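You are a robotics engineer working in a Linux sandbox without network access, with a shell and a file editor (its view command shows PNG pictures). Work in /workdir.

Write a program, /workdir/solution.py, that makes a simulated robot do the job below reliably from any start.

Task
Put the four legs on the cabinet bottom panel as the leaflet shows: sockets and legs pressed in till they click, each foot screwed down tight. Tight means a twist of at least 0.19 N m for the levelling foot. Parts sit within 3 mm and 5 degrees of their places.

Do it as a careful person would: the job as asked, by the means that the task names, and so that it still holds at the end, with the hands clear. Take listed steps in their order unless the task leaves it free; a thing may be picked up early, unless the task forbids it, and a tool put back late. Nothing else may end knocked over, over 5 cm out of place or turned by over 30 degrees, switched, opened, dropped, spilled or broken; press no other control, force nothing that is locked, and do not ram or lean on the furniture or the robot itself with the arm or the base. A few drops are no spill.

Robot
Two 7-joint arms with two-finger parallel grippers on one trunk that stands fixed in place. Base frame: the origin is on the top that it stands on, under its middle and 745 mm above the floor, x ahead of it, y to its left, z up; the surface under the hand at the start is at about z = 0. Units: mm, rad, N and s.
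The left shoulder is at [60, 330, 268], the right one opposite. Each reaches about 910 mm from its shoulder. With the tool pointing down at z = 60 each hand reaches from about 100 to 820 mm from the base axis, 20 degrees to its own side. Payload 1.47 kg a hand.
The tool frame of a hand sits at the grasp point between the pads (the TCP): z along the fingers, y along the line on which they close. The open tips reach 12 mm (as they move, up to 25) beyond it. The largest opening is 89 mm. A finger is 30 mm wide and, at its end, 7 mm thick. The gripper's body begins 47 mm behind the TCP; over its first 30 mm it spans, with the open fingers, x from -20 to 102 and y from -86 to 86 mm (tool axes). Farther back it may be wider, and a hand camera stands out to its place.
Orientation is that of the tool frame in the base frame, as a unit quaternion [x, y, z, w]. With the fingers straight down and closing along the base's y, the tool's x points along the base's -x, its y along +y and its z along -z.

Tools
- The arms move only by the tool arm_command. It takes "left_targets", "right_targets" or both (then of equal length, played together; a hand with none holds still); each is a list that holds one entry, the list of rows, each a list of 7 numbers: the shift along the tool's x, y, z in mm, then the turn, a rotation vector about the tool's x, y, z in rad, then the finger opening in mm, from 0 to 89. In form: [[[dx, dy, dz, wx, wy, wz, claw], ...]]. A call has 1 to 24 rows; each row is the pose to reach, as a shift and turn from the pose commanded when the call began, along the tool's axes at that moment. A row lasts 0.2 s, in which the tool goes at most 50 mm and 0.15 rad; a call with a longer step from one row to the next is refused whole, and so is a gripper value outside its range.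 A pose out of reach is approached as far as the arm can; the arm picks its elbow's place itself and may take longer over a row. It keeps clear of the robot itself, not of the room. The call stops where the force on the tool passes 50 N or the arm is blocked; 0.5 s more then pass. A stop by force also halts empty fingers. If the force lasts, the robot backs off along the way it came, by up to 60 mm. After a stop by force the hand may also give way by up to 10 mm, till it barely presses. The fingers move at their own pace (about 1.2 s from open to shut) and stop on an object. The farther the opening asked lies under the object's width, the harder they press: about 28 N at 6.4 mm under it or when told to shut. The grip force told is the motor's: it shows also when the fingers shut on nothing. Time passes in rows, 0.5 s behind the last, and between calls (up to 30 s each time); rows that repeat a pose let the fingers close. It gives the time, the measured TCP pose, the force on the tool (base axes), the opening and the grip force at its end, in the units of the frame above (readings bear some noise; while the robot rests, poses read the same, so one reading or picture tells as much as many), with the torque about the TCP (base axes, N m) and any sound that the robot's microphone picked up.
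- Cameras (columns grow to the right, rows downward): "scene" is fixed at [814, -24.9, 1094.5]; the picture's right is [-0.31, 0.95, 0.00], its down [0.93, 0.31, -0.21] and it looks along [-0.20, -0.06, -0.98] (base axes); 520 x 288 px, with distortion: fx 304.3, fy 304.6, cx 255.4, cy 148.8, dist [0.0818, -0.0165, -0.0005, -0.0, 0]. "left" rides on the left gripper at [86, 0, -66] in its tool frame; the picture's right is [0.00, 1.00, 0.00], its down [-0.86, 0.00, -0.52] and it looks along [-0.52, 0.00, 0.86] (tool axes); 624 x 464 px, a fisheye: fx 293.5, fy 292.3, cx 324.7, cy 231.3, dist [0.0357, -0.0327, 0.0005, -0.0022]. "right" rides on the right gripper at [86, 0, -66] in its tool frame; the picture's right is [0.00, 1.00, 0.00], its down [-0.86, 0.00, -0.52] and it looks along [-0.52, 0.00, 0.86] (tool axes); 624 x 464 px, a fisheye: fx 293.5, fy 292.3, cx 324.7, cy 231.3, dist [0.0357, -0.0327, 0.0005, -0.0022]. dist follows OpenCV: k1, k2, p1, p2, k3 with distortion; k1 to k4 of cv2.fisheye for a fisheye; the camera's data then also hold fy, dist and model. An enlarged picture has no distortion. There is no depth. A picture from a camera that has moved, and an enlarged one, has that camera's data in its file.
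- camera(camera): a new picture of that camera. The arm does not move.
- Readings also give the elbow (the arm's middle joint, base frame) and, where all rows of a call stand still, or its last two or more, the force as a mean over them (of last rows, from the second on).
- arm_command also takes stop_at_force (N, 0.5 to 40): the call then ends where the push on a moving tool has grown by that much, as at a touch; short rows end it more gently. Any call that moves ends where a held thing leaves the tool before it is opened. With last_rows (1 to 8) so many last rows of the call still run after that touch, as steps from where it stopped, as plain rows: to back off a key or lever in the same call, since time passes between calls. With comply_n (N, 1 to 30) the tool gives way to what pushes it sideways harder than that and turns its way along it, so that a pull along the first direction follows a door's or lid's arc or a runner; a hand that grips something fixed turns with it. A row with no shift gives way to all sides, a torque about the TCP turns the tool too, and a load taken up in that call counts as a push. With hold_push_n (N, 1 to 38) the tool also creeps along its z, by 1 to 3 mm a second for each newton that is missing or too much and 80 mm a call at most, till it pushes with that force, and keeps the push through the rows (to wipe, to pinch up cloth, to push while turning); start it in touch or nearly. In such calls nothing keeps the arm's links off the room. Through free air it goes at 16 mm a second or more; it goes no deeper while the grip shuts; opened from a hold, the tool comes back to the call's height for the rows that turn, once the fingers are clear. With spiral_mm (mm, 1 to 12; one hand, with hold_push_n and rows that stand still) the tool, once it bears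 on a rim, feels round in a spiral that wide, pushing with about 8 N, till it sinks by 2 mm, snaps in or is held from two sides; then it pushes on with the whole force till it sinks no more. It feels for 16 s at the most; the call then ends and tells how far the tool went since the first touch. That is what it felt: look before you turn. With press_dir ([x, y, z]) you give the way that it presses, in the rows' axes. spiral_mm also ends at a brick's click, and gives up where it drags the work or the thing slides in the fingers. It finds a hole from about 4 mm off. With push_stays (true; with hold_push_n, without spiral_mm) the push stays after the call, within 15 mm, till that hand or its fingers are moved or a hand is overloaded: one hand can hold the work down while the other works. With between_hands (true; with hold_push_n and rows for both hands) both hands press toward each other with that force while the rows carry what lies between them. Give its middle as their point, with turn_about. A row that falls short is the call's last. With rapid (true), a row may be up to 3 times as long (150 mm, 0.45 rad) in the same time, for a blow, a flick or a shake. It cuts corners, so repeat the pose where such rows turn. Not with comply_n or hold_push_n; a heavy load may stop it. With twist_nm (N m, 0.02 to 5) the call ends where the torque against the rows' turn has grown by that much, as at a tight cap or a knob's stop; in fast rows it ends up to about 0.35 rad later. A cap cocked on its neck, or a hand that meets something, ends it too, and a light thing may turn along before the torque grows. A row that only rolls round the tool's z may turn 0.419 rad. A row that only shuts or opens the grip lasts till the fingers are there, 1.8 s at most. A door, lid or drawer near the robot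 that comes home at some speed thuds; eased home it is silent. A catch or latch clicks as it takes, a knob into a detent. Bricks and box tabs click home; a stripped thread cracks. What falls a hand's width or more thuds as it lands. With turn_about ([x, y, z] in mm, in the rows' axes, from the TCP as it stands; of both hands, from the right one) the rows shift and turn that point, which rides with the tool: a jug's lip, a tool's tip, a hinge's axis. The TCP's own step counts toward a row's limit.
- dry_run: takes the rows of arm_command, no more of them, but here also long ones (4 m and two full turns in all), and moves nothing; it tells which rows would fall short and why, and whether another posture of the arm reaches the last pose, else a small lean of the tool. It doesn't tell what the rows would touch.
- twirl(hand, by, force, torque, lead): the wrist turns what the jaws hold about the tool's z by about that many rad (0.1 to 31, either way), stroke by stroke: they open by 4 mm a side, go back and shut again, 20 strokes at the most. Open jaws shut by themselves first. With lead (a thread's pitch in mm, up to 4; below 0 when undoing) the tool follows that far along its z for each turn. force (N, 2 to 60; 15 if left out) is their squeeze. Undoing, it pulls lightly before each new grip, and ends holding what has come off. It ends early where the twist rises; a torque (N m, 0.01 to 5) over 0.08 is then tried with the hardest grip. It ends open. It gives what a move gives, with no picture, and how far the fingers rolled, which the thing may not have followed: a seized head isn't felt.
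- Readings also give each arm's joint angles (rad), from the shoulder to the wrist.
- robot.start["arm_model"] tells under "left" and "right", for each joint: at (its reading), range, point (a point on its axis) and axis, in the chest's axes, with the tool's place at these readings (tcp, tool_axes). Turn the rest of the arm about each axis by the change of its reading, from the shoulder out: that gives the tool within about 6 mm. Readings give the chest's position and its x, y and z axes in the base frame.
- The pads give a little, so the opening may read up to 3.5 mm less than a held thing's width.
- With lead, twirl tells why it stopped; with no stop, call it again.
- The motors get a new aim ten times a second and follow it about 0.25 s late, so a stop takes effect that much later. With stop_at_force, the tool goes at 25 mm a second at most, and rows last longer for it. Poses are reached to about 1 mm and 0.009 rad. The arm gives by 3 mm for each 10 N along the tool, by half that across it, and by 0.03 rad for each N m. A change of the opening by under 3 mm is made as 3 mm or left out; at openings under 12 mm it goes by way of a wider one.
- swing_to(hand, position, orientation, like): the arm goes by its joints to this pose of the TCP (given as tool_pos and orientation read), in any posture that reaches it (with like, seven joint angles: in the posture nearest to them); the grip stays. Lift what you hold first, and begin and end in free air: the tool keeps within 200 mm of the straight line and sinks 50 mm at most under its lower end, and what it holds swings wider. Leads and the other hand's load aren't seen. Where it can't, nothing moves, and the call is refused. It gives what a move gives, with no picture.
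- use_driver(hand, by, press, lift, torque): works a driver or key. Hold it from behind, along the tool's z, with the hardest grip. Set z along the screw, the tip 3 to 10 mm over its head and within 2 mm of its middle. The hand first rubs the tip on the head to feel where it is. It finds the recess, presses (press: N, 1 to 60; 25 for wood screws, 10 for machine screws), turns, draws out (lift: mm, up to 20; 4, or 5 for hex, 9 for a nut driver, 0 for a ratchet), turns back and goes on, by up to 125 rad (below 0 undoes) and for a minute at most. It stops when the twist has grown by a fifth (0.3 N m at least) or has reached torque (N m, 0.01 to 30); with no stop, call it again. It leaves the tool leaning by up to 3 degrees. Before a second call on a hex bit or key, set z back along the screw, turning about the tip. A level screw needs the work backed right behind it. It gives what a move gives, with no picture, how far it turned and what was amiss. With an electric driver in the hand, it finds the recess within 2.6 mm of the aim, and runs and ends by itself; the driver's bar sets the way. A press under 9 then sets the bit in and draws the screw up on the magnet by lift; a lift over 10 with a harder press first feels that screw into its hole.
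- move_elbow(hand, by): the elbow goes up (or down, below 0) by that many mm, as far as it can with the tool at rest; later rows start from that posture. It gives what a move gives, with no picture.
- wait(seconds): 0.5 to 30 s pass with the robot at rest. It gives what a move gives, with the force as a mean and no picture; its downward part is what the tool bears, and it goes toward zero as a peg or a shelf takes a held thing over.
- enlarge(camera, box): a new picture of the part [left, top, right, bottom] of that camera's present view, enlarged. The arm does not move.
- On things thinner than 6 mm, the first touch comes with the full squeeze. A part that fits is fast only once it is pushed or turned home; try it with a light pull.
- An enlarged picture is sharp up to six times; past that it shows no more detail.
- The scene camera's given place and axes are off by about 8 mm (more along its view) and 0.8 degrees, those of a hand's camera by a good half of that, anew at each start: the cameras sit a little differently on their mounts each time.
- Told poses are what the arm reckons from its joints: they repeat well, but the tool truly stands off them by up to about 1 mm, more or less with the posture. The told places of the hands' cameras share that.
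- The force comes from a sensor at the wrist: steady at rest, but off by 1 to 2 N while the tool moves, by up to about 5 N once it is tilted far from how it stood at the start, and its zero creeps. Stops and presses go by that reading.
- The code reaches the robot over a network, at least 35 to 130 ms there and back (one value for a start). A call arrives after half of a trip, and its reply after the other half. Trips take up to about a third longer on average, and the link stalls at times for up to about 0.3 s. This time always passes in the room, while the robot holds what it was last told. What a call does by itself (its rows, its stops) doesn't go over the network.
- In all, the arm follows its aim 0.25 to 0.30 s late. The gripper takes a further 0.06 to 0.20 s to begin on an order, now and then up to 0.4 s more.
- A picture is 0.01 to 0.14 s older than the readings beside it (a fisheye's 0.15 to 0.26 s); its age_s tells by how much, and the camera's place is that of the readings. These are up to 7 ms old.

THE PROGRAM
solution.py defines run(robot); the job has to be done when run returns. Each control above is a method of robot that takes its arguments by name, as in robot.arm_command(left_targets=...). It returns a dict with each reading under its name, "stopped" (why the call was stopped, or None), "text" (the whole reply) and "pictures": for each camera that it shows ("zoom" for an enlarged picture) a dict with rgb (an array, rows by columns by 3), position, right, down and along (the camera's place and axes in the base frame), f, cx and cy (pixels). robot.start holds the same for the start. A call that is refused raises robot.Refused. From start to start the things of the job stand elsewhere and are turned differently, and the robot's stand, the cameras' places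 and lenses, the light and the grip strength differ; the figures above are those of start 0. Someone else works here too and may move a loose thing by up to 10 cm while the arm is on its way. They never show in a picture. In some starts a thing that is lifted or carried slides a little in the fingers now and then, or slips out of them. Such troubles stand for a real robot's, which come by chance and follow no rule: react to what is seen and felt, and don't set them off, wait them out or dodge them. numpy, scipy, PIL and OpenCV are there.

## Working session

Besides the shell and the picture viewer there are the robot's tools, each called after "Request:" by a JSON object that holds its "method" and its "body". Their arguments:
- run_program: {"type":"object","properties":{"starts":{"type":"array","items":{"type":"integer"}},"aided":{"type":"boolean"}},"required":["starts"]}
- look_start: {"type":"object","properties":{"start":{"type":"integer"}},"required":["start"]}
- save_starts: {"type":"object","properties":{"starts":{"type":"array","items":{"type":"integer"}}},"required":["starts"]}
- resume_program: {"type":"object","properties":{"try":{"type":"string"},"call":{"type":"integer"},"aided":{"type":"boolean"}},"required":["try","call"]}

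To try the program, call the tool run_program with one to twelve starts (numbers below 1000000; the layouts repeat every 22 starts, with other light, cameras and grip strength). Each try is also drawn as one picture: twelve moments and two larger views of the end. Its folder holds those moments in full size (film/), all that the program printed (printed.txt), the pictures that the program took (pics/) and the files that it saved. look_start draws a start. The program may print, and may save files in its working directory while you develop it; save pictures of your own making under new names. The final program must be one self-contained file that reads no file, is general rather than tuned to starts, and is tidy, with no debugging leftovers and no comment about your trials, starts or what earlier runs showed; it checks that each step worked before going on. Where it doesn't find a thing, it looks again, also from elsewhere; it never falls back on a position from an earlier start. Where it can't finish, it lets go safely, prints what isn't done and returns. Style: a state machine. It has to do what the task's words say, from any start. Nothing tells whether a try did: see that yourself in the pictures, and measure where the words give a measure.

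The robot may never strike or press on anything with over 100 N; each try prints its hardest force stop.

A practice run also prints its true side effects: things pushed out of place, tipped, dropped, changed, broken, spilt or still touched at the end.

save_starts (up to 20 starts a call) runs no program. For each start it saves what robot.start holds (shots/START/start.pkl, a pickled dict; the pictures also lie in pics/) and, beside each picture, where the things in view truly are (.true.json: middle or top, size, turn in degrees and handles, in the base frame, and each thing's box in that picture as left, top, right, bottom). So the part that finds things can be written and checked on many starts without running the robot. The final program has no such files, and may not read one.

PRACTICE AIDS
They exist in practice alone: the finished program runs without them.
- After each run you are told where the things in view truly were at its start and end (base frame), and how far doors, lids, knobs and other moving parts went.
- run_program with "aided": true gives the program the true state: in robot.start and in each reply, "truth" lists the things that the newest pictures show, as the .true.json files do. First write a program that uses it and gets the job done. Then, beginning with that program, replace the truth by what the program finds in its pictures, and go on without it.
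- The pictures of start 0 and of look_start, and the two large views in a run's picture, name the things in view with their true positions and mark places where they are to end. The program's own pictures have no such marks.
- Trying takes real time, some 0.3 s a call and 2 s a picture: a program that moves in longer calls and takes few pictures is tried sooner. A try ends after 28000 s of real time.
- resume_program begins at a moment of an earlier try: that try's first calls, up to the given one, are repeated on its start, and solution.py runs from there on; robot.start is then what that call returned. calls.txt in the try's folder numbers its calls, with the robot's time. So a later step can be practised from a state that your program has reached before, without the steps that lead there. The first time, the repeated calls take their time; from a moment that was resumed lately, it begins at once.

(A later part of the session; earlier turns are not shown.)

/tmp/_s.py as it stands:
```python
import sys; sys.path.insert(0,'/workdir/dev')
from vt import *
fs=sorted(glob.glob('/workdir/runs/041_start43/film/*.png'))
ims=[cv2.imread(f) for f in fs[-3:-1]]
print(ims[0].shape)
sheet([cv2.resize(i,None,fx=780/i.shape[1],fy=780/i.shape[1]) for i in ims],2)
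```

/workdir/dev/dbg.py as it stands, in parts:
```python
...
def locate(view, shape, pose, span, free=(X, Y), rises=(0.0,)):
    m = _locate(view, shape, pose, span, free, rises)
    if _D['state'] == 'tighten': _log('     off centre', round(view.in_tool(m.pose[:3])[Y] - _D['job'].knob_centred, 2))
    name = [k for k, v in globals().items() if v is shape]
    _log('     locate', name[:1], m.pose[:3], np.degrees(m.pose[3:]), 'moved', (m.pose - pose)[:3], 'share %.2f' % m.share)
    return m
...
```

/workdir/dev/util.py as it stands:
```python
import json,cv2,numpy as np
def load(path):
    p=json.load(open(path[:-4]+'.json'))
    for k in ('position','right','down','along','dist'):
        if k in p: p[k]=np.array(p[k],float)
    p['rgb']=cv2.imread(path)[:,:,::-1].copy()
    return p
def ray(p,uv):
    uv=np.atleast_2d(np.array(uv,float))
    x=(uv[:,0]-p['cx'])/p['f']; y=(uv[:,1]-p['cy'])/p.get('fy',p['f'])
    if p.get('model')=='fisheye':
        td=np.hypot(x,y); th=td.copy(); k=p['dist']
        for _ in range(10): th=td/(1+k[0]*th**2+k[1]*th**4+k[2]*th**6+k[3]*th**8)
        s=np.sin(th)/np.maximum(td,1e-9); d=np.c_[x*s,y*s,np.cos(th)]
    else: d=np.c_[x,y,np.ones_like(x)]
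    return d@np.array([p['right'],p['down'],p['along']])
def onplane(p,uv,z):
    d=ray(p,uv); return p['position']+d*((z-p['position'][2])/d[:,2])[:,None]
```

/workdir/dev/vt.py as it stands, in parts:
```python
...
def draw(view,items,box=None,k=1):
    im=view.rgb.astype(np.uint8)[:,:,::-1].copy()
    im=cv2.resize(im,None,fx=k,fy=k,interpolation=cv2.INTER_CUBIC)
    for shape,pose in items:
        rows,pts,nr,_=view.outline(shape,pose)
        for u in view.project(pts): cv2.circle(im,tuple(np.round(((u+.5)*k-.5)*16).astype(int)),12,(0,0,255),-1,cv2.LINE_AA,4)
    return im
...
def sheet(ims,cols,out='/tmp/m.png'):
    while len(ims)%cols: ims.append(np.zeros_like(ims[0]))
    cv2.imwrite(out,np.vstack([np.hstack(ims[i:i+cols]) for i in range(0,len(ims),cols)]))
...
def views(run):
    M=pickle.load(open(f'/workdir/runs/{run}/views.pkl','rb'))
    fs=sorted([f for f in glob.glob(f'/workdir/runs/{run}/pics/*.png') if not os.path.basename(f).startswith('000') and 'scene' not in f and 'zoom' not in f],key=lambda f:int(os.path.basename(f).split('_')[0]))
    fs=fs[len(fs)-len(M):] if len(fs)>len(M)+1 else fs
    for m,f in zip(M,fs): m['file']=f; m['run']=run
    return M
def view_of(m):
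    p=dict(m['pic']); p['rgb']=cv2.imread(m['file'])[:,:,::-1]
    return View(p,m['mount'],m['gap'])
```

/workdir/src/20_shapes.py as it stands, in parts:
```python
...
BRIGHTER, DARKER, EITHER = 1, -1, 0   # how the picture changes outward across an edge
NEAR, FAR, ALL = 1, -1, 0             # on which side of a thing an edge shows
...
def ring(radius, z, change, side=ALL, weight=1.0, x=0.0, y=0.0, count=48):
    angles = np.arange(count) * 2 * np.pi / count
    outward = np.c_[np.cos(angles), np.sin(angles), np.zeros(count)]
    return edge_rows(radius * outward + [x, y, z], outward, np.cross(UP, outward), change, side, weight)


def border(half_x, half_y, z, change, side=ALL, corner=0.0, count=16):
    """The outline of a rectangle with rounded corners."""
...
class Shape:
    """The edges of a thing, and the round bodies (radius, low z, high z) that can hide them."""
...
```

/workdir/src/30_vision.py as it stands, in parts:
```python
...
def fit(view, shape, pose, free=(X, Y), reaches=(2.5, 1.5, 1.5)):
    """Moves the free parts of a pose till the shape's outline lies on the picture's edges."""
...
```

```bash
cd /workdir && cat src/40_arm.py
```

```text
# ---------------------------------------------------------------- moving

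MOST_ROWS = 22
FINGER_REACH = 24.0   # of half open fingers beyond the TCP


class Setback(Exception):
    """A step didn't go as it should."""


def facing(yaw=0.0):
    """The tool's axes with the fingers down and the camera on the side away from the robot."""
    return turn(UP, np.pi + yaw) @ TOOL_DOWN


class Arm:
    """One arm with its gripper and camera. It keeps its own idea of where the boards lie."""

    def __init__(self, robot, name):
        self.robot, self.name = robot, name
        self.side = 1 if name == "left" else -1
        self.mount = np.zeros(6)
        self.panel = self.holder = None
        self.claw = 89.0
        self.last_sound = None
        self.pressed = False
        self.note(robot.start)

    def note(self, reply):
        self.position = np.array(reply[f"{self.name}_tool_pos"], float)
        self.axes = Rotation.from_quat(reply[f"{self.name}_orientation"]).as_matrix()
        self.force = np.array(reply[f"{self.name}_force"], float)
        self.twist = reply[f"{self.name}_wrist_torque"][Z]
        self.gap = reply[f"{self.name}_finger_gap"]
        self.wrist = -self.side * reply[f"{self.name}_joint angles"][6]
        for sound in re.findall("snap|pop", str(reply.get("heard"))):
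            self.last_sound = sound

    @property
    def clicked(self):
        return self.last_sound == "snap"

    @property
    def popped(self):
        return self.last_sound == "pop"

    def look(self):
        return View(self.robot.camera(camera=self.name)["pictures"][self.name], self.mount, self.gap)

    def play(self, steps, **options):
        """Runs rows of shifts and turns, and tells whether a touch that was asked for ended them."""
        rows = [[*map(float, step), float(self.claw)] for step in steps]
        try:
            reply = self.robot.arm_command(**{f"{self.name}_targets": [rows]}, **options)
        except self.robot.Refused as refusal:
            raise Setback(refusal) from refusal
        self.note(reply)
        stopped = reply["stopped"]
        if stopped and not re.search("as was asked|it sank", stopped):
            raise Setback(stopped)
        return bool(stopped)

    def stand(self, rows=2, **options):
        return self.play(np.zeros((rows, 6)), **options)

    def set_claw(self, opening):
        self.claw = opening
        self.stand()

    def push(self, force, rows=7, **options):
        self.pressed = not self.stand(rows, hold_push_n=force, **options)

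    def turn_to(self, axes):
        return Rotation.from_matrix(self.axes.T @ axes).as_rotvec()

    def move(self, position, axes=None, step=40.0, rest=1, **options):
        shift = self.axes.T @ (position - self.position)
        twist = np.zeros(3) if axes is None else self.turn_to(axes)
        twist[np.abs(twist) < 0.0055] = 0.0
        count = int(np.clip(np.ceil(max(np.linalg.norm(shift) / step, np.linalg.norm(twist) / 0.12)), 1, MOST_ROWS))
        shares = np.minimum(np.arange(1, count + rest + 1) / count, 1.0)
        return self.play(np.outer(shares, np.r_[shift, twist]), **options)

    def nudge(self, shift):
        """Makes a small shift along the tool's axes by a detour, as the arm ignores steps under 1 mm."""
        aim = np.r_[shift, 0.0, 0.0, 0.0]
        detour = aim + [0.0, -np.copysign(3.0, shift[Y]), 0.0, 0.0, 0.0, 0.0]
        self.play([detour, detour, aim, aim])

    def go(self, position, axes=None, within=3.0, step=40.0):
        """Moves in a straight line and corrects till the tool is there."""
        position = np.array(position[:3], float)
        axes = self.axes if axes is None else axes
        for _ in range(5):
            miss = np.abs(position - self.position)
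            turned = np.abs(self.turn_to(axes)).max() < 0.006 + 0.005 * within
            if turned and miss[:2].max() <= within and miss[Z] <= within + 0.5:
                return
            if turned and miss.max() < 1.5:
                self.nudge(self.axes.T @ (position - self.position))
            else:
                self.move(position, axes, step)
        if np.linalg.norm(position - self.position) > within + 2:
            raise Setback(f"the {self.name} hand doesn't reach {position.round()}")

    def at_height(self, z):
        return np.array([self.position[X], self.position[Y], z])

    def rise(self, z, step=40.0):
        """Goes straight up. A hard push leaves the commanded pose deep down, so one long row follows it."""
        if self.pressed:
            self.pressed = False
            self.move(self.position + 45 * UP, step=48, rest=0)
        if self.position[Z] < z - 3:
            self.move(self.at_height(z), step=step, rest=0)

    def travel(self, spot, z, axes, over):
        """Goes to height z above a spot, and crosses over at no less than the height over."""
        if apart(self.position, spot) > 15:
            self.rise(over)
            self.go([spot[X], spot[Y], max(z, over)], axes, within=12.0)
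        self.go([spot[X], spot[Y], z], axes)

    def lower(self, z, force, step=4.0):
        """Goes straight down to z, and tells whether it touched something on the way."""
        return self.move(self.at_height(z), step=step, rest=0, stop_at_force=force)

    def roll(self, angle, step=0.4, **options):
        count = int(np.ceil(abs(angle) / step))
        self.play(np.outer(np.arange(1, count + 1) / count, [0, 0, 0, 0, 0, angle]), **options)

    def wind(self, wrist):
        """Rolls the tool about its own axis till the wrist joint stands at this angle."""
        if abs(wrist - self.wrist) > 0.05:
            self.roll(wrist - self.wrist)

    def face(self, yaw=0.0):
        """Rolls the tool to a yaw, the way round that keeps the wrist joint off its limits."""
        wanted = self.axes.T @ facing(yaw)[:, 0]
        self.wind(wrap(self.wrist + np.arctan2(wanted[Y], wanted[X])))
```

```bash
cd /workdir && cat src/50_job.py
```

```text
# ---------------------------------------------------------------- the job

@dataclass(frozen=True, eq=False)
class Kind:
    name: str
    shape: Shape
    length: float
    width: float        # between the fingers
    slot_x: float       # where its two slots lie along a holder
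    stored_top: float   # the height of its top in a holder
    fitted_top: float   # and on the panel
    grip_rise: float    # of the TCP over its top
    seat: Shape         # what takes it
    seat_top: float
    aim_z: float        # of the TCP, so that the camera sees the seat past it
    free: tuple = (X, Y)   # what a picture tells of its pose


SOCKETS = Kind("socket", SOCKET, 39.0, 42.8, 95.0, 50.0, 46.0, 3.0, HOLE_PAIR, PANEL_TOP, 130.0, (X, Y, YAW))
LEGS = Kind("leg", LEG, 105.0, 34.7, -95.0, 111.0, 131.0, -11.0, SOCKET, 46.0, 240.0)
FEET = Kind("foot", FOOT, 42.5, 55.3, 0.0, 48.5, 150.25, 0.5, LEG, 131.0, 215.0)

OPEN = 76.0
LOOKOUT_Z, CLEAR_Z = 300.0, 200.0
HOLDER_Y = 350.0                   # from the panel's middle
THREAD, THREAD_PITCH = 9.0, 3.0
TIGHT = 0.3                        # N m
SWEEP = 2.35                       # of the wrist joint either way


@dataclass
class Task:
    kind: Kind
    arm: Arm
    end: int   # of the panel: 1 is the far one, -1 the near one
    placed: bool = False   # it was let go in its seat
    fast: bool = False     # it clicked, or it is tight
    done: bool = False

    def __str__(self):
        return f"the {'far' if self.end > 0 else 'near'} {self.arm.name} {self.kind.name}"

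    def spot(self, z):
        return spot_on(self.arm.panel, self.end * CORNER_X, self.arm.side * CORNER_Y, z)


@dataclass
class Hold:
    """Where a part's top lies in the tool's frame, its axes there, and how far off the camera sees it."""
    offset: np.ndarray
    axes: np.ndarray
    bias: np.ndarray

    @classmethod
    def of(cls, arm, pose, seen):
        return cls(arm.axes.T @ (pose[:3] - arm.position), arm.axes.T @ axes_of(pose),
                   arm.axes.T @ (seen[:3] - pose[:3]))

    def pose(self, arm):
        angles = Rotation.from_matrix(arm.axes @ self.axes).as_euler("ZYX")
        return np.r_[arm.position + arm.axes @ self.offset, angles]

    def follow(self, arm, view, kind):
        """Takes the hold anew from a picture, and tells whether the part has slid in the fingers."""
        before = self.pose(arm) + np.r_[arm.axes @ self.bias, 0, 0, 0]
        match = refit_held(view, kind.shape, before, kind.free)
        if match.share < 0.5:
            return False
        self.offset = arm.axes.T @ (match.pose[:3] - arm.position) - self.bias
        self.axes = arm.axes.T @ axes_of(match.pose)
        return apart(match.pose, before) > 0.7 or np.abs(match.pose - before)[YAW:].max() > 0.02

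    def tool_for(self, pose):
        axes = axes_of(pose) @ self.axes.T
        return pose[:3] - axes @ self.offset, axes


class State(Enum):
    CALIBRATE = auto()
    PLAN = auto()
    FIND = auto()
    GRIP = auto()
    AIM = auto()
    ALIGN = auto()
    PRESS_SOCKET = auto()
    PRESS_LEG = auto()
    SET_FOOT = auto()
    SCREW = auto()
    TIGHTEN = auto()
    VERIFY = auto()
    RECOVER = auto()
    GIVE_UP = auto()
    PARK = auto()
    END = auto()


FITTING = {SOCKETS: State.PRESS_SOCKET, LEGS: State.PRESS_LEG, FEET: State.SET_FOOT}


class Job:
    """The state machine. Each state is the method of that name, and returns the next state."""

    def __init__(self, robot):
        self.robot = robot
        self.arms = [Arm(robot, name) for name in ("left", "right")]
        self.tasks = [Task(kind, arm, end) for kind in (SOCKETS, LEGS, FEET) for arm in self.arms for end in (1, -1)]
        self.task = self.tasks[0]
        self.part = self.seat = self.hold = None
        self.knob_centred = self.knob_axis = self.knob_down = None
        self.visits = Counter()

    @property
    def arm(self):
        return self.task.arm

    @property
    def kind(self):
        return self.task.kind

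    def run(self):
        state = State.CALIBRATE
        while state is not State.END:
            self.visits[str(self.task), state] += 1
            if self.visits[str(self.task), state] > 8 and state is not State.PARK:
                state = State.GIVE_UP
            try:
                state = getattr(self, state.name.lower())()
            except Setback as setback:
                print(f"At {self.task}: {setback}")
                state = State.END if state in (State.PARK, State.GIVE_UP) else State.RECOVER

    # -------- finding the boards

    def seek(self, arm, shape, half, top, ys):
        for y in ys:
            arm.travel([485.0, y], LOOKOUT_Z, facing(), LOOKOUT_Z)
            for match in find_boards(arm.look(), shape, half, top):
                if match.share > 0.68 and abs(match.pose[Y] - y) < 200:
                    return match.pose
        raise Setback("a board isn't to be seen")

    def seek_panel(self, arm):
        y = -75.0 if arm.panel is None else arm.panel[Y]
        arm.panel = self.seek(arm, PANEL, PANEL_HALF, PANEL_TOP, y + arm.side * np.array([60.0, 150.0, -40.0]))

    def seek_holder(self, arm):
        ys = arm.panel[Y] + arm.side * (HOLDER_Y + np.array([0.0, 90.0, -90.0]))
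        arm.holder = self.seek(arm, HOLDER, HOLDER_HALF, HOLDER_TOP, ys)

    def stand_by(self, arm):
        y = -75.0 if arm.panel is None else arm.panel[Y]
        arm.travel([485.0, y + arm.side * HOLDER_Y], LOOKOUT_Z, facing(), LOOKOUT_Z)

    def calibrate(self):
        for arm in self.arms:
            arm.face()
            self.stand_by(arm)
        for arm in self.arms:
            if arm.mount.any():
                continue
            self.seek_panel(arm)
            views = []
            for z in (200.0, 130.0):
                arm.travel(spot_on(arm.panel, 0.0, arm.side * (300 - z), z), z, facing(), CLEAR_Z)
                views.append(arm.look())
            arm.travel(spot_on(arm.panel, 0.0, arm.side * CORNER_Y, 0.0), 260.0, facing(), 260.0)
            for wrist in SWEEP * np.array([-1, -1 / 3, 1 / 3, 1]):
                arm.wind(wrist)
                arm.stand()
                views.append(arm.look())
            arm.face()
            result = calibrate(views, arm.panel)
            if result is None:
                return State.CALIBRATE
            arm.mount, arm.panel = result
            self.stand_by(arm)
        return State.PLAN

    def plan(self):
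        waiting = [task for task in self.tasks if not task.done]
        if not waiting:
            return State.PARK
        if waiting[0].arm is not self.arm:
            self.stand_by(self.arm)
        self.task = waiting[0]
        return State.FIND

    # -------- fetching a part

    def find(self):
        arm, kind = self.arm, self.kind
        arm.claw = OPEN
        if arm.holder is None:
            self.seek_holder(arm)
        for slot_y in np.array([-1, 1]) * arm.side * self.task.end * SLOT_Y:
            guess = spot_on(arm.holder, kind.slot_x, slot_y, kind.stored_top)
            arm.travel(guess, kind.stored_top + 75, facing(guess[YAW]), CLEAR_Z)
            match = locate(arm.look(), kind.shape, guess, 7, kind.free)
            if match.share > 0.55:
                self.part = match.pose
                return State.GRIP
        arm.holder = None
        return State.FIND

    def grip(self):
        arm, kind, part = self.arm, self.kind, self.part
        arm.claw = OPEN
        arm.go(part[:3] + (FINGER_REACH + 10) * UP, facing(part[YAW]), within=1.0)
        if arm.lower(part[Z] + kind.grip_rise, 6):
            raise Setback("the fingers met something")
        arm.go(part[:3] + kind.grip_rise * UP, within=0.7)
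        match = locate(arm.look(), kind.shape, part, 5, (*kind.free, Z))
        if match.share < 0.45 or apart(match.pose, part) > 4:
            raise Setback("it has gone")
        arm.set_claw(0.0)
        if not self.holding:
            raise Setback("the grip failed")
        self.hold = Hold.of(arm, part, match.pose)
        if self.task.placed:
            return FITTING[kind]
        arm.rise(arm.position[Z] + 30, step=10)
        return State.AIM

    def aim(self):
        arm, kind = self.arm, self.kind
        guess = self.task.spot(kind.seat_top)
        arm.travel(guess, kind.aim_z, facing(guess[YAW]), max(kind.aim_z, 170.0))
        view = arm.look()
        self.hold.follow(arm, view, kind)
        match = locate(view, kind.seat, guess, 7, kind.free)
        if match.share < (0.7 if kind is SOCKETS else 0.45):
            self.seek_panel(arm)
            return State.AIM
        self.seat = match.pose
        arm.panel[:2] += (match.pose - guess)[:2]
        return State.ALIGN

    def align(self):
        arm, kind = self.arm, self.kind
        arm.go(*self.hold.tool_for(self.seat + np.r_[(kind.length + 7) * UP, 0, 0, 0]), within=0.5)
        return State.ALIGN if self.hold.follow(arm, arm.look(), kind) else FITTING[kind]

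    # -------- fitting it

    @property
    def holding(self):
        return self.arm.claw < self.kind.width and abs(self.arm.gap - self.kind.width) < 3

    def over_home(self):
        """How far the held part's top stands above where it is to end."""
        return self.hold.pose(self.arm)[Z] - self.kind.fitted_top

    def let_go(self):
        self.arm.set_claw(self.kind.width + 20)
        self.hold = None
        self.task.placed = True

    def enter(self, rim):
        """Lowers the held part into its seat, and feels round for it if it stays on the rim."""
        arm = self.arm
        arm.last_sound = None
        if not arm.lower(arm.position[Z] - self.over_home() - 2, 4, step=2):
            raise Setback("nothing takes it")
        if self.over_home() > rim:
            arm.push(8, rows=5, comply_n=1.5)
        if self.over_home() > rim:
            arm.push(22, spiral_mm=3)
        if self.over_home() > rim:
            raise Setback("it doesn't go in")

    def press_socket(self):
        self.enter(rim=9.0)
        for force in (16, 28, 37):
            if not self.arm.clicked:
                self.arm.push(force, comply_n=1.5)
        self.task.fast = self.arm.clicked
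        self.let_go()
        return State.VERIFY

    def press_leg(self):
        self.enter(rim=10.0)
        if not self.arm.clicked:
            self.arm.push(23, rows=10)
        if not self.arm.clicked:
            self.arm.push(32, comply_n=1.5)
        self.task.fast = self.arm.clicked
        self.let_go()
        return State.VERIFY

    def set_foot(self):
        arm = self.arm
        for _ in range(3):
            if not arm.lower(arm.position[Z] - self.over_home() + THREAD - 4, 2.5, step=1.5):
                raise Setback("nothing takes it")
            if self.over_home() < THREAD + 3:
                break
        else:
            raise Setback("its stud doesn't go in")
        view = arm.look()
        self.knob_centred = view.in_tool(fit(view, FOOT, self.hold.pose(arm), (X, Y, Z)).pose[:3])[Y]
        self.knob_axis = self.seat[:2] - self.hold.offset[Y] * arm.axes[:2, Y]
        self.knob_down = None
        self.let_go()
        arm.rise(self.kind.fitted_top + THREAD + FINGER_REACH + 8)
        return State.SCREW

    def touch_knob(self, height):
        """Sets the finger tips on the knob from above, and tells the TCP's height there."""
        arm = self.arm
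        arm.go([*self.knob_axis, height + 4.5], within=0.8)
        if not arm.lower(height - 3, 2, step=1):
            raise Setback("the knob isn't there")
        return arm.position[Z]

    def screw(self):
        """Runs the foot down with the finger tips on its top: a grip from the sides could lever the leg out."""
        arm = self.arm
        height = self.knob_down or self.kind.fitted_top + THREAD + FINGER_REACH
        arm.claw = 38.0
        for _ in range(12):
            arm.wind(-SWEEP)
            height = self.touch_knob(height)
            self.knob_down = self.knob_down or height - THREAD
            needed = (height - self.knob_down) / THREAD_PITCH * 2 * np.pi / 0.85 + 0.3
            arm.roll(np.clip(needed, 0.8, 2 * SWEEP), hold_push_n=3.2)
            height = arm.position[Z]
            arm.rise(height + 7, step=4)
            if needed < 2 * SWEEP:
                return State.TIGHTEN
        raise Setback("it doesn't go down")

    def straddle_knob(self):
        """Brings the open fingers down beside the knob, both equally far from it."""
        arm = self.arm
        knob = pose_at(*self.seat[:2], self.kind.fitted_top)
        arm.claw = 68.0
        arm.face(self.seat[YAW])
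        arm.go([*self.knob_axis, knob[Z] + FINGER_REACH + 6], facing(self.seat[YAW]), within=1.0)
        if arm.lower(knob[Z] - 1, 3):
            raise Setback("the fingers met something")
        arm.stand()
        for _ in range(10):
            view = arm.look()
            match = locate(view, FOOT, knob, 3, (X, Y, Z))
            if match.share < 0.5:
                raise Setback("the knob isn't there")
            miss = arm.axes.T @ (match.pose[:3] - arm.position)
            miss[Y:] = view.in_tool(match.pose[:3])[Y] - self.knob_centred, 0.0
            if abs(miss[Y]) < 0.2 and abs(miss[X]) < 1.5:
                return
            arm.nudge(miss * [0.6, 0.8, 0.0])

    def tighten(self):
        arm = self.arm
        self.straddle_knob()
        slack, unseated = arm.twist, arm.popped
        for opening in (60.0, 57.0, 54.0, 0.0):
            arm.set_claw(opening)
        if unseated:
            arm.push(23, comply_n=1.5)
        for _ in range(16):
            if arm.popped or arm.twist - slack > TIGHT:
                break
            arm.roll(0.05)
        self.task.fast = arm.twist - slack > TIGHT
        slipped = arm.popped
        self.let_go()
        arm.rise(self.kind.fitted_top + FINGER_REACH + 8, step=25)
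        if slipped or arm.popped:
            return State.TIGHTEN
        return State.VERIFY if self.task.fast else State.SCREW

    def verify(self):
        arm, kind = self.arm, self.kind
        arm.rise(kind.fitted_top + 60, step=25)
        arm.face(self.seat[YAW])
        arm.travel(self.seat, kind.fitted_top + 75, facing(self.seat[YAW]), 0.0)
        home = pose_at(*self.seat[:2], kind.fitted_top, self.seat[YAW])
        match = locate(arm.look(), kind.shape, home, 4, (*kind.free, Z), rises=(0.0, 4.0, 8.0))
        if match.share < 0.5:
            raise Setback("it isn't in its place")
        if self.task.fast and not arm.popped and np.linalg.norm(match.pose[:3] - home[:3]) < 4:
            self.task.done = True
            return State.PLAN
        self.part = match.pose
        return State.SCREW if kind is FEET else State.GRIP

    # -------- when things go wrong, and the end

    def recover(self):
        arm = self.arm
        if self.hold is not None and self.holding:
            arm.rise(self.kind.aim_z, step=20)
            return State.AIM
        lost = self.hold is not None
        self.hold = None
        arm.set_claw(OPEN)
        arm.rise(CLEAR_Z, step=20)
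        return State.GIVE_UP if lost else State.VERIFY if self.task.placed else State.FIND

    def give_up(self):
        print("Not done:", ", ".join(str(task) for task in self.tasks if not task.done))
        self.arm.look()
        self.arm.set_claw(OPEN)
        self.arm.rise(LOOKOUT_Z)
        self.arm.face()
        self.arm.look()
        return State.PARK

    def park(self):
        for arm in self.arms:
            self.stand_by(arm)
        return State.END


def run(robot):
    Job(robot).run()
```

```bash
cd /workdir && cat dev/py.sh dev/lg.sh dev/short.sh && ls dev runs | head -100 && sed -n 1,80p dev/vt.py
```

```text
#!/bin/bash
# py.sh script : runs with vt preloaded
cd /workdir; (echo "import sys; sys.path.insert(0,'/workdir/dev')"; echo "from vt import *"; cat ${1:--}) > /tmp/_s.py; python3 /tmp/_s.py "${@:2}"
#!/bin/bash
# lg.sh run from to
sed -n "/#$2 /,/#$3 /p" /workdir/runs/$1/log.txt | sed -E "s/stopped in row/STOP/; s/ \((left|right) hand\): the force on the tool changed.*//; s/ e\[.*\]//; s/ +/ /g; s/0\. /0 /g; s/'stop_at_force'/saf/; s/'hold_push_n'/push/" | cut -c1-${4:-230}
#!/bin/bash
sed -E "s/ e\[[^]]*\]//; s/ +/ /g; s/0\. /0 /g; s/stopped in row/STOP/; s/ \((left|right) hand\): the force on the tool changed.*(HEARD.*)/ \2/; s/ \((left|right) hand\): the force on the tool changed.*//; s/'stop_at_force'/saf/; s/'hold_push_n'/push/; s/\('leg socket'[^)]*\), //; s/cabinet //; s/levelling //" | cut -c1-${1:-200}
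dev:
ba0.py
base.py
build.sh
cal.pkl
dbg.py
geo.py
kin.py
lg.sh
mont.py
py.sh
short.sh
t_head.py
tune.py
util.py
vt.py

runs:
003_start2
004_start2
005_start2
006_start2
007_start2
008_start0
008_start1
008_start5
009_start2
010_start2
011_start2
012_start2
013_start2
014_start2
015_start2
016_start2
017_start2
018_start2
019_start2
020_start2
021_start2
022_start2
023_start2
024_start2
025_start2
026_start2
027_start2
028_start2
029_start2
030_start2
031_start2
032_start22
032_start23
032_start24
032_start25
033_start26
033_start27
033_start28
033_start29
033_start30
033_start31
034_start29
035_start27
036_start27
037_start27
038_start27
039_start27
040_start32
040_start33
040_start34
040_start35
040_start36
040_start37
041_start38
041_start39
041_start40
041_start41
041_start42
041_start43
041_start44
041_start45
042_start38
043_start43
044_start41
045_start39
046_start41
047_start39
048_start41
049_start39
import sys,glob,json,pickle,time; sys.path.insert(0,'/workdir/dev')
from util import load
exec(''.join(open(f).read() for f in sorted(glob.glob('/workdir/src/[123]*.py'))))
np.set_printoptions(precision=2,suppress=True,linewidth=200)
def truth(f):
    t=json.load(open(f[:-4]+'.true.json'))
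    return t if isinstance(t,list) else t.get('things',t)
def draw(view,items,box=None,k=1):
    im=view.rgb.astype(np.uint8)[:,:,::-1].copy()
    im=cv2.resize(im,None,fx=k,fy=k,interpolation=cv2.INTER_CUBIC)
    for shape,pose in items:
        rows,pts,nr,_=view.outline(shape,pose)
        for u in view.project(pts): cv2.circle(im,tuple(np.round(((u+.5)*k-.5)*16).astype(int)),12,(0,0,255),-1,cv2.LINE_AA,4)
    return im
def crop(view,shape,pose,size=360,gam=.7):
    rows,pts,nr,_=view.outline(shape,pose)
    if len(pts)==0: return np.zeros((size,size,3),np.uint8)
    u=view.project(pts); c=(u.min(0)+u.max(0))/2; w=np.ptp(u,axis=0).max()*.5+10; k=size/2/w
    M=np.array([[k,0,size/2-k*c[0]],[0,k,size/2-k*c[1]]])
    im=cv2.warpAffine((255*(view.rgb/255)**gam).astype(np.uint8)[:,:,::-1],M,(size,size),flags=cv2.INTER_CUBIC)
    for p in u: cv2.circle(im,tuple(np.round((M@[*p,1])*16).astype(int)),14,(0,0,255),-1,cv2.LINE_AA,4)
    return im
def sheet(ims,cols,out='/tmp/m.png'):
    while len(ims)%cols: ims.append(np.zeros_like(ims[0]))
    cv2.imwrite(out,np.vstack([np.hstack(ims[i:i+cols]) for i in range(0,len(ims),cols)]))
import os
def views(run):
    M=pickle.load(open(f'/workdir/runs/{run}/views.pkl','rb'))
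    fs=sorted([f for f in glob.glob(f'/workdir/runs/{run}/pics/*.png') if not os.path.basename(f).startswith('000') and 'scene' not in f and 'zoom' not in f],key=lambda f:int(os.path.basename(f).split('_')[0]))
    fs=fs[len(fs)-len(M):] if len(fs)>len(M)+1 else fs
    for m,f in zip(M,fs): m['file']=f; m['run']=run
    return M
def view_of(m):
    p=dict(m['pic']); p['rgb']=cv2.imread(m['file'])[:,:,::-1]
    return View(p,m['mount'],m['gap'])
```

```bash
cd /workdir && cat > /tmp/s1.py <<'EOF'
SHAFT = Shape([ring(20.25, -85, BRIGHTER, NEAR, 0.7)], bodies=((17.4, -82, -30), (20.25, -85, -82)), flank=BRIGHTER)
ims=[]
for r in sorted(glob.glob('runs/04[01]_*')):
    for m in views(os.path.basename(r)):
        if m['state']=='set_foot':
            v=view_of(m)
            seat=m['seat'].copy()
            a=fit(v,SHAFT,seat)
            b=fit(v,SHAFT,seat+[0,30,0,0,0,0])
            c=fit(v,SHAFT,seat+[25,8,0,0,0,0])
            print(r[-7:],m['task'],'%.2f'%a.share,(a.pose-seat)[:2],'| off %.2f %.2f'%(b.share,c.share))
            if len(ims)<6: ims.append(draw(v,[(SHAFT,a.pose)]))
sheet(ims,3)
EOF
dev/py.sh /tmp/s1.py
```

```text
start32 the far left foot 0.67 [-1.17 -0.31] | off 0.05 0.24
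start32 the far left foot 0.64 [-0.99  0.09] | off 0.04 0.26
start33 the far left foot 0.71 [-1.55  0.3 ] | off 0.07 0.21
start33 the near left foot 0.70 [-1.29 -0.06] | off 0.04 0.26
start33 the near left foot 0.71 [-1.68 -0.31] | off 0.04 0.26
start33 the far right foot 0.63 [-0.83  0.08] | off 0.05 0.32
start33 the near right foot 0.62 [-0.7  -0.19] | off 0.05 0.36
start34 the far left foot 0.56 [-1.23 -0.05] | off 0.04 0.14
start34 the far left foot 0.63 [-1.07 -0.14] | off 0.02 0.17
start34 the far left foot 0.53 [-0.61  0.05] | off 0.03 0.19
start35 the far left foot 0.68 [-1.14 -0.1 ] | off 0.01 0.23
start35 the far left foot 0.69 [-1.68  0.05] | off 0.00 0.24
start35 the near left foot 0.63 [-1.85 -0.1 ] | off 0.06 0.18
start35 the near left foot 0.68 [-1.42  0.13] | off 0.06 0.22
start35 the near left foot 0.67 [-1.82 -0.01] | off 0.08 0.20
start35 the near left foot 0.64 [-1.58  0.38] | off 0.07 0.26
start35 the near left foot 0.63 [-1.7   0.03] | off 0.07 0.14
start35 the near left foot 0.67 [-1.67  0.07] | off 0.06 0.23
start35 the far right foot 0.60 [-1.24  0.05] | off 0.04 0.28
start35 the far right foot 0.59 [-1.32  0.03] | off 0.04 0.26
start35 the near right foot 0.66 [-1.11 -0.34] | off 0.04 0.26
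start35 the near right foot 0.67 [-1.61  0.01] | off 0.09 0.32
start35 the near right foot 0.66 [-1.55 -0.44] | off 0.04 0.29
start36 the far left foot 0.69 [-0.87 -0.  ] | off 0.04 0.26
start37 the far left foot 0.67 [-0.56  0.2 ] | off 0.03 0.13
start38 the far left foot 0.71 [-1.19 -0.43] | off 0.02 0.18
start38 the near left foot 0.67 [-1.36  0.09] | off 0.04 0.23
start38 the far right foot 0.63 [-1.08  0.16] | off 0.10 0.38
start38 the near right foot 0.58 [-1.14  0.28] | off 0.14 0.34
start39 the far left foot 0.62 [-1.85  0.08] | off 0.04 0.26
start39 the near left foot 0.63 [-1.41 -0.54] | off 0.07 0.25
start39 the far right foot 0.62 [-1.67  0.14] | off 0.03 0.29
start40 the far left foot 0.64 [-1.33 -0.09] | off 0.04 0.25
start40 the near left foot 0.63 [-1.32 -0.39] | off 0.01 0.10
start40 the far right foot 0.64 [-1.14  0.04] | off 0.01 0.20
start40 the near right foot 0.55 [-1.63  0.5 ] | off 0.03 0.29
start41 the far left foot 0.69 [-1.35 -0.4 ] | off 0.08 0.17
start41 the near left foot 0.72 [-1.19  0.28] | off 0.03 0.26
start41 the far right foot 0.56 [-1.26 -0.25] | off 0.09 0.29
start42 the far left foot 0.67 [-1.57  0.29] | off 0.10 0.28
start42 the near left foot 0.51 [-1.64 -0.31] | off 0.09 0.20
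start42 the far right foot 0.68 [-1.63  0.28] | off 0.00 0.36
start42 the near right foot 0.66 [-0.94  0.26] | off 0.03 0.25
start43 the far left foot 0.66 [-1.38 -0.28] | off 0.07 0.17
start43 the near left foot 0.66 [-1.18 -0.25] | off 0.08 0.24
start43 the far right foot 0.42 [0.24 0.54] | off 0.01 0.23
start43 the near right foot 0.60 [-1.65  0.2 ] | off 0.03 0.23
start44 the far left foot 0.72 [-1.53  0.34] | off 0.11 0.36
start44 the near left foot 0.64 [-0.94 -0.13] | off 0.04 0.30
start44 the far right foot 0.69 [-2.12  0.21] | off 0.00 0.10
start44 the near right foot 0.66 [-1.95  0.01] | off 0.03 0.29
start45 the far left foot 0.67 [-1.37  0.2 ] | off 0.10 0.24
start45 the near left foot 0.40 [-0.26 -0.88] | off 0.09 0.28
start45 the far right foot 0.64 [-2.38 -0.51] | off 0.00 0.24
start45 the near right foot 0.67 [-1.8 -0.1] | off 0.00 0.26
```

```bash
cd /workdir && cat > /tmp/s1.py <<'EOF'
FLANGE = Shape([border(25.6, 29.3, -28, BRIGHTER, NEAR, 13, 10)])
ims=[]
out=[]
for r in sorted(glob.glob('runs/04[01]_*')):
    for m in views(os.path.basename(r)):
        if m['state']=='set_foot' or (m['state']=='align' and 'socket' not in m['task']):
            v=view_of(m)
            seat=m['seat'].copy(); seat[2]=46; seat[3]=m['panel'][3]
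            a=locate(v,FLANGE,seat,3)
            b=locate(v,FLANGE,seat+[0,30,0,0,0,0],3)
            c=locate(v,FLANGE,seat+[25,8,0,0,0,0],3)
            d=locate(v,FLANGE,seat+[-15,0,0,0,0,0],3)
            out.append((m['state'],m['task'].split()[-1],a.share,b.share,c.share,d.share,*(a.pose-seat)[:2]))
            if len(ims)<6 and len(out)%9==0: ims.append(draw(v,[(FLANGE,a.pose)]))
for k in sorted({o[:2] for o in out}):
    A=np.array([o[2:] for o in out if o[:2]==k]); print(k,len(A),A.min(0),A.max(0))
sheet(ims,3)
EOF
dev/py.sh /tmp/s1.py
```

```text
('align', 'foot') 32 [ 1.    0.18  0.    0.22 -0.52 -0.99] [1.   0.44 0.47 0.5  1.17 1.15]
('align', 'leg') 35 [ 1.    0.18  0.    0.22 -2.3  -1.43] [1.   0.46 0.59 0.44 0.68 0.79]
('set_foot', 'foot') 55 [ 1.    0.18  0.    0.28 -0.65 -0.89] [1.   0.46 0.53 0.56 0.81 0.89]
```

View /tmp/m.png

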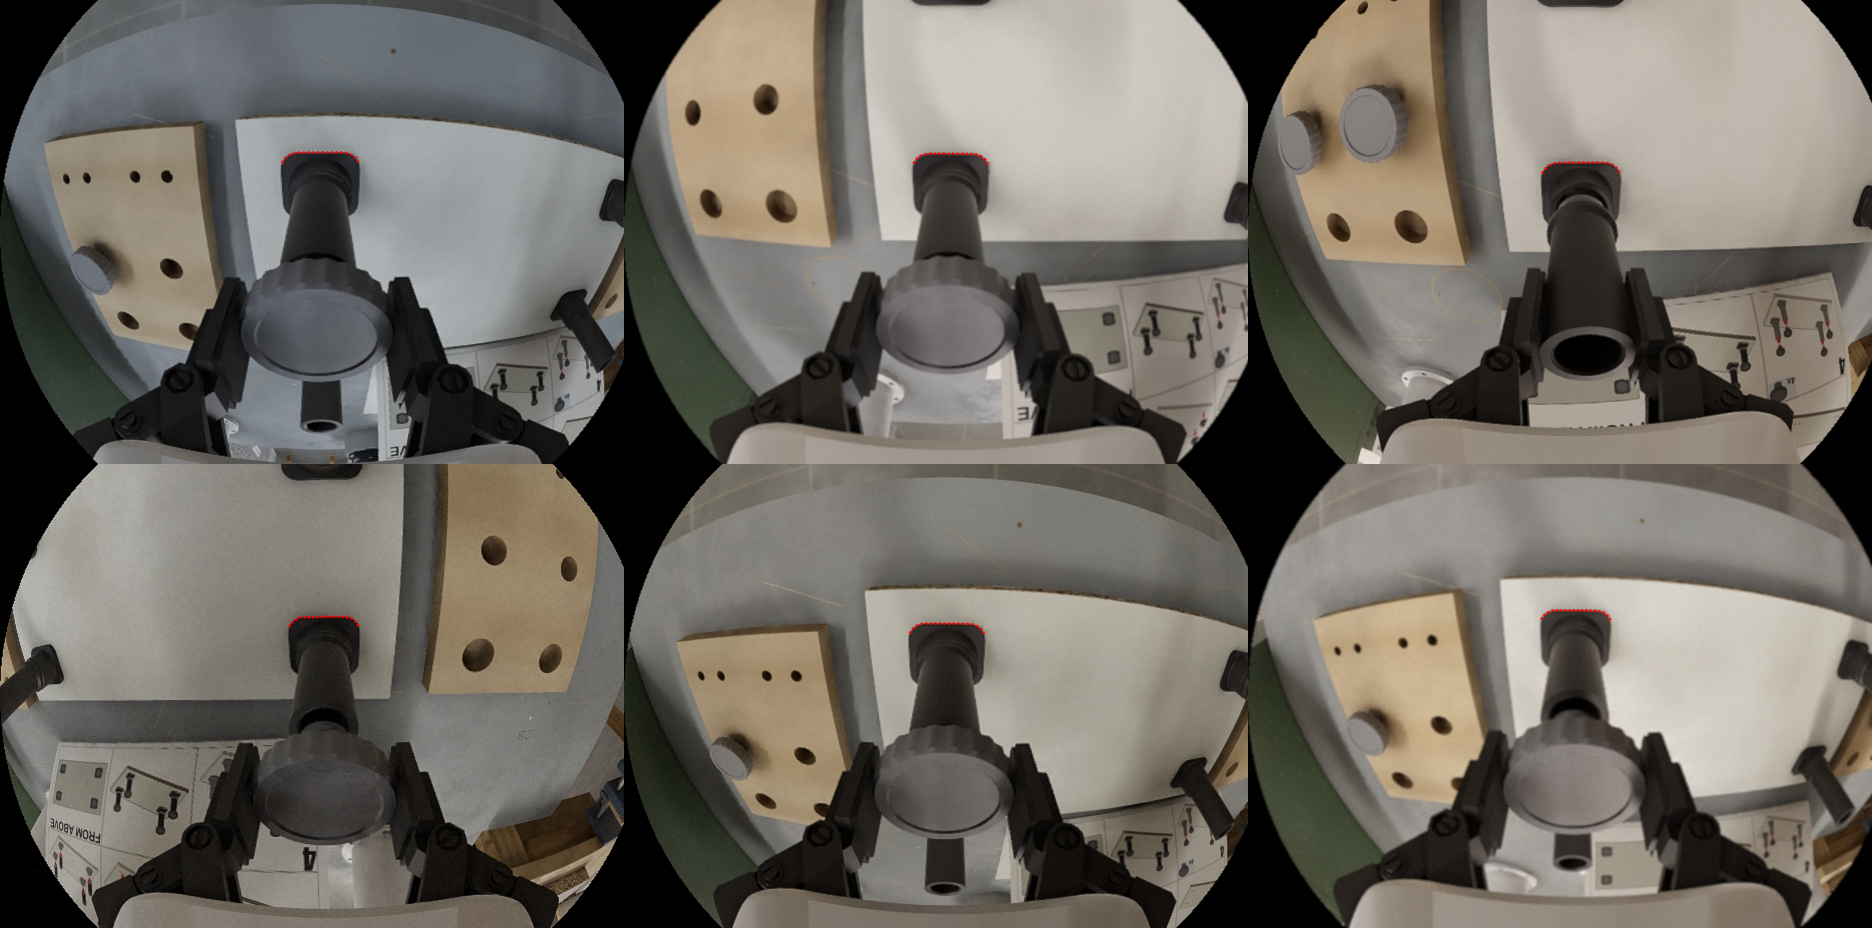

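```bash
cd /workdir && ls -lt /tmp/*.py | head -20; sed -n '/^def run/,$p' runs/043_start43/solution.py 2>/dev/null | tail -50; ls runs/043_start43; head -30 runs/043_start43/log.txt | dev/short.sh
```

```text
-rw-r--r-- 1 agent agent  940 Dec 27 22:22 /tmp/_s.py
-rw-r--r-- 1 agent agent  877 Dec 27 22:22 /tmp/s1.py
-rw-r--r-- 1 agent agent 1169 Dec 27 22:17 /tmp/x.py
-rw-r--r-- 1 agent agent  193 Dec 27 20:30 /tmp/a.py
-rw-r--r-- 1 agent agent  318 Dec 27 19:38 /tmp/t7.py
-rw-r--r-- 1 agent agent  798 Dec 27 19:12 /tmp/t6.py
-rw-r--r-- 1 agent agent  930 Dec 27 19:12 /tmp/t5.py
-rw-r--r-- 1 agent agent 1487 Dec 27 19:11 /tmp/t4.py
-rw-r--r-- 1 agent agent  617 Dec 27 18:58 /tmp/t3.py
-rw-r--r-- 1 agent agent  818 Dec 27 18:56 /tmp/t2.py
-rw-r--r-- 1 agent agent  314 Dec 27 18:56 /tmp/t1.py
-rw-r--r-- 1 agent agent 1316 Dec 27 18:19 /tmp/g2.py
    _log('     held moved', d[:3], np.degrees(d[3:]), 'share %.2f' % m.share)
    if np.abs(d[:3]).max() > 2.2 or np.abs(d[3:]).max() > .025 or m.share < .55: print('held moved', _D['task'], '#', _D['calls'], d[:3], np.degrees(d[3:]), round(m.share, 2))
    return m
def locate(view, shape, pose, span, free=(X, Y), rises=(0.0,)):
    m = _locate(view, shape, pose, span, free, rises)
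    if _D['state'] == 'tighten': _log('     off centre', round(view.in_tool(m.pose[:3])[Y] - _D['job'].knob_centred, 2))
    name = [k for k, v in globals().items() if v is shape]
    _log('     locate', name[:1], m.pose[:3], np.degrees(m.pose[3:]), 'moved', (m.pose - pose)[:3], 'share %.2f' % m.share)
    return m
_fb = find_boards
def find_boards(*a):
    ms = _fb(*a); _log('     boards', [(m.pose[:4], round(m.share, 2)) for m in ms]); return ms
_cal = calibrate
def calibrate(*a):
    r = _cal(*a); _log('     calibrate', r and (r[0][:3], r[0][3:] * 1000, r[1])); return r
def _wrap_state(name):
    f = getattr(Job, name)
    def g(self):
        _D.update(state=name, task=str(self.task), job=self); _log(name.upper(), self.task)
        try: return f(self)
        except Setback as e:
            _log('SETBACK', e); print('  in', name, '#', _D['calls']); raise
    setattr(Job, name, g)
for _s in State:
    if _s is not State.END: _wrap_state(_s.name.lower())
_run = run
def run(robot):
    _run(_Robot(robot)); print('calls', _D['calls'], 'looks', len(_D['views']))

def run(robot):
    robot=_Robot(robot)
    name = 'left' if abs(robot.start['left_tool_pos'][2]-191)<3 else 'right'
    arm=Arm(robot,name); arm.claw=38.0
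    axis=arm.position[:2].copy(); axis=np.array(AX[name])
    h=183.5
    def stroke(N,lead,tag):
        nonlocal h
        arm.wind(-SWEEP)
        arm.go([*axis,h+4.5],within=.8)
        f0=arm.force[Z]
        arm.lower(h-3,1.5,step=1); h0=arm.position[Z]; f1=arm.force[Z]
        arm.last_sound=None
        arm.play(np.outer(np.arange(1,13)/12,[0,0,lead,0,0,4.7]),hold_push_n=max(1,N+f0))
        print(tag,N,'f0',f0,'touch',h0,round(f1-f0,1),'end',arm.position[Z],'F',arm.force-[0,0,f0],'T',arm.twist,arm.last_sound)
        h=arm.position[Z]; arm.rise(h+7,step=4)
    for i in range(9): stroke(2.0,0,'a')
    for i in range(4): stroke(2.0,0,'b')
    for i in range(6): stroke(2.6,0,'c')
    for i in range(6): stroke(3.4,0,'d')
AX={'left':[403.9,95.0],'right':[564.6,-243.9]}
calls.txt
film
film.png
log.txt
printed.txt
solution.py
 #1 462.7 l n5 [ 0 0 0 0 0 -1.79 38. ] -> [403.8, 95.6, 191.2] tilt[3 0] F[-0.2, 0.0, -0.1] T[0.01, -0.01, 0.01] g38.4 j7 2.34 
 #2 463.8 l n2 [-0.61 -0.05 3.2 0 0 0 38. ] -> [404.1, 94.5, 188.2] tilt[3 0] F[-0.3, -0.2, 0.0] T[0.04, -0.04, 0.02] g38.4 j7 2.34 
 #3 465.7 l n8 [ 0 -0.02 7.7 0 0 0 38. ] {saf: 1.5} -> [404.2, 94.3, 183.6] tilt[3 0] F[-0.3, 0.0, 0.0] T[0.0, -0.04, 0.01] g38.4 j7 2.34 STOP 7
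 #4 469.1 l n12 [ 0 0 0 0 0 4.7 38. ] {push: np.float64(2.0)} -> [403.9, 94.2, 182.1] tilt[-4 0] F[-1.8, 0.3, 3.2] T[0.06, 0.01, 0.03] g38.4 j7 -2.33 
 #5 470.1 l n2 [ 0.03 0 -7. 0 0 0 38. ] -> [403.8, 94.3, 188.0] tilt[-2 -2] F[0.1, 0.2, -0.1] T[-0.02, 0.02, 0.0] g38.4 j7 -2.33 
 #6 473.2 l n12 [ 0 0 0 0 0 -4.68 38. ] -> [404.1, 94.3, 188.0] tilt[ 2 -1] F[-0.3, -0.2, 0.0] T[0.03, -0.04, 0.01] g38.4 j7 2.32 
 #7 474.6 l n4 [ 0.73 -0.05 1.4 0 0 0 38. ] -> [404.0, 95.5, 186.7] tilt[ 2 -1] F[0.0, 0.1, 0.2] T[-0.01, 0.0, 0.02] g38.4 j7 2.31 
 #8 476.7 l n8 [ 0.01 -0.01 7.6 0 0 0 38. ] {saf: 1.5} -> [403.3, 95.1, 182.2] tilt[ 0 -3] F[-0.1, 0.6, 0.5] T[-0.03, 0.0, 0.0] g38.4 j7 2.32 STOP 7
 #9 480.1 l n12 [ 0 0 0 0 0 4.7 38. ] {push: np.float64(2.2)} -> [403.4, 95.1, 180.8] tilt[-2 0] F[-1.9, 0.1, 3.1] T[0.04, 0.0, 0.02] g38.4 j7 -2.35 
 #10 481.2 l n2 [ 0.01 0 -7. 0 0 0 38. ] -> [403.6, 94.5, 187.0] tilt[ 0 -2] F[-0.3, 0.1, -0.3] T[0.0, -0.03, 0.0] g38.4 j7 -2.35 
 #11 484.3 l n12 [ 0 0 0 0 0 -4.7 38. ] -> [403.2, 95.4, 187.1] tilt[ 0 -3] F[-0.2, -0.2, -0.2] T[0.03, -0.03, 0.01] g38.4 j7 2.31 
 #12 485.3 l n2 [-0.53 0.61 1.8 0 0 0 38. ] -> [404.0, 94.2, 185.0] tilt[ 2 -1] F[-0.1, 0.0, -0.1] T[0.01, -0.02, 0.02] g38.4 j7 2.31 
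 #13 487.4 l n8 [ 0.01 -0.01 7.2 0 0 0 38. ] {saf: 1.5} -> [404.3, 94.1, 181.0] tilt[ 2 -1] F[0.2, 0.0, 0.8] T[0.0, 0.04, 0.02] g38.4 j7 2.31 STOP 7
 #14 490.8 l n12 [ 0 0 0 0 0 4.7 38. ] {push: np.float64(1.9)} -> [403.9, 94.3, 179.5] tilt[-2 0] F[-0.9, -0.1, 2.7] T[0.07, -0.03, 0.03] g38.4 j7 -2.35 
 #15 491.8 l n2 [ 0.01 0 -7. 0 0 0 38. ] -> [404.6, 94.5, 186.2] tilt[-2 -2] F[-0.1, 0.0, 0.0] T[0.0, -0.01, 0.02] g38.4 j7 -2.36 
 #16 494.8 l n12 [ 0 0 0 0 0 -4.71 38. ] -> [404.1, 94.8, 185.8] tilt[3 0] F[-0.2, 0.0, -0.1] T[0.0, -0.02, 0.01] g38.4 j7 2.31 
 #17 495.9 l n2 [ 0.24 -0.16 1.8 0 0 0 38. ] -> [404.4, 94.7, 184.7] tilt[ 4 -1] F[0.1, 0.4, 0.0] T[-0.04, 0.02, 0.02] g38.4 j7 2.31 
 #18 498.0 l n9 [ 0.02 -0.03 8.2 0 0 0 38. ] {saf: 1.5} -> [404.2, 94.9, 179.5] tilt[1 2] F[-0.3, 0.2, 0.7] T[0.03, -0.01, 0.01] g38.4 j7 2.31 STOP 8
 #19 501.5 l n12 [ 0 0 0 0 0 4.7 38. ] {push: np.float64(2.0)} -> [404.1, 94.6, 178.4] tilt[0 0] F[-0.7, 0.4, 3.2] T[0.02, -0.01, 0.05] g38.4 j7 -2.35 
 #20 502.5 l n2 [ 0 0 -7. 0 0 0 38.] -> [404.1, 95.3, 184.4] tilt[0 0] F[-0.2, 0.0, -0.2] T[0.0, -0.03, 0.0] g38.4 j7 -2.35 
 #21 505.5 l n12 [ 0 0 0 0 0 -4.7 38. ] -> [403.7, 95.0, 184.3] tilt[ 2 -1] F[0.0, 0.1, -0.1] T[-0.01, 0.01, 0.0] g38.4 j7 2.32 
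 #22 507.0 l n4 [-0.04 0.19 1.4 0 0 0 38. ] -> [404.2, 95.1, 183.0] tilt[ 2 -1] F[0.0, 0.2, -0.1] T[-0.04, 0.01, 0.02] g38.4 j7 2.31 
 #23 509.0 l n8 [ 0.01 -0.01 7.6 0 0 0 38. ] {saf: 1.5} -> [404.6, 94.9, 178.2] tilt[ 2 -1] F[-0.1, 0.0, 0.8] T[0.0, -0.02, 0.0] g38.4 j7 2.32 STOP 7
 #24 512.4 l n12 [ 0 0 0 0 0 4.7 38. ] {push: np.float64(1.9)} -> [403.9, 94.9, 177.4] tilt[-2 0] F[-0.1, -0.1, 0.4] T[-0.01, -0.05, 0.02] g38.4 j7 -2.35 
 #25 513.4 l n2 [ 0.01 0 -7. 0 0 0 38. ] -> [404.2, 95.5, 183.8] tilt[-2 0] F[-0.2, 0.1, -0.2] T[-0.01, -0.02, 0.0] g38.4 j7 -2.35 
 #26 516.4 l n12 [ 0 0 0 0 0 -4.7 38. ] -> [403.6, 95.0, 183.4] tilt[3 0] F[-0.3, 0.0, -0.1] T[0.01, -0.04, 0.01] g38.4 j7 2.32 
 #27 517.6 l n2 [-0.06 0.29 1.5 0 0 0 38. ] -> [404.8, 95.3, 182.5] tilt[3 0] F[-0.1, 0.0, 0.0] T[0.02, -0.01, 0.02] g38.4 j7 2.31 
 #28 519.0 l n4 [-0.11 -0.94 0.6 0 0 0 38. ] -> [404.1, 94.9, 181.4] tilt[3 0] F[-0.3, -0.4, -0.3] T[0.05, -0.06, 0.01] g38.4 j7 2.32 
 #29 521.2 l n8 [ 0 -0.02 7. 0 0 0 38. ] {saf: 1.5} -> [403.6, 94.6, 177.3] tilt[1 2] F[-0.3, 0.1, 0.2] T[0.01, 0.0, 0.01] g38.4 j7 2.32 STOP 8
 #30 524.5 l n12 [ 0 0 0 0 0 4.7 38. ] {push: np.float64(1.7)} -> [403.4, 94.7, 176.4] tilt[-2 0] F[-0.1, 0.1, 0.1] T[-0.01, -0.07, 0.02] g38.4 j7 -2.35 
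```

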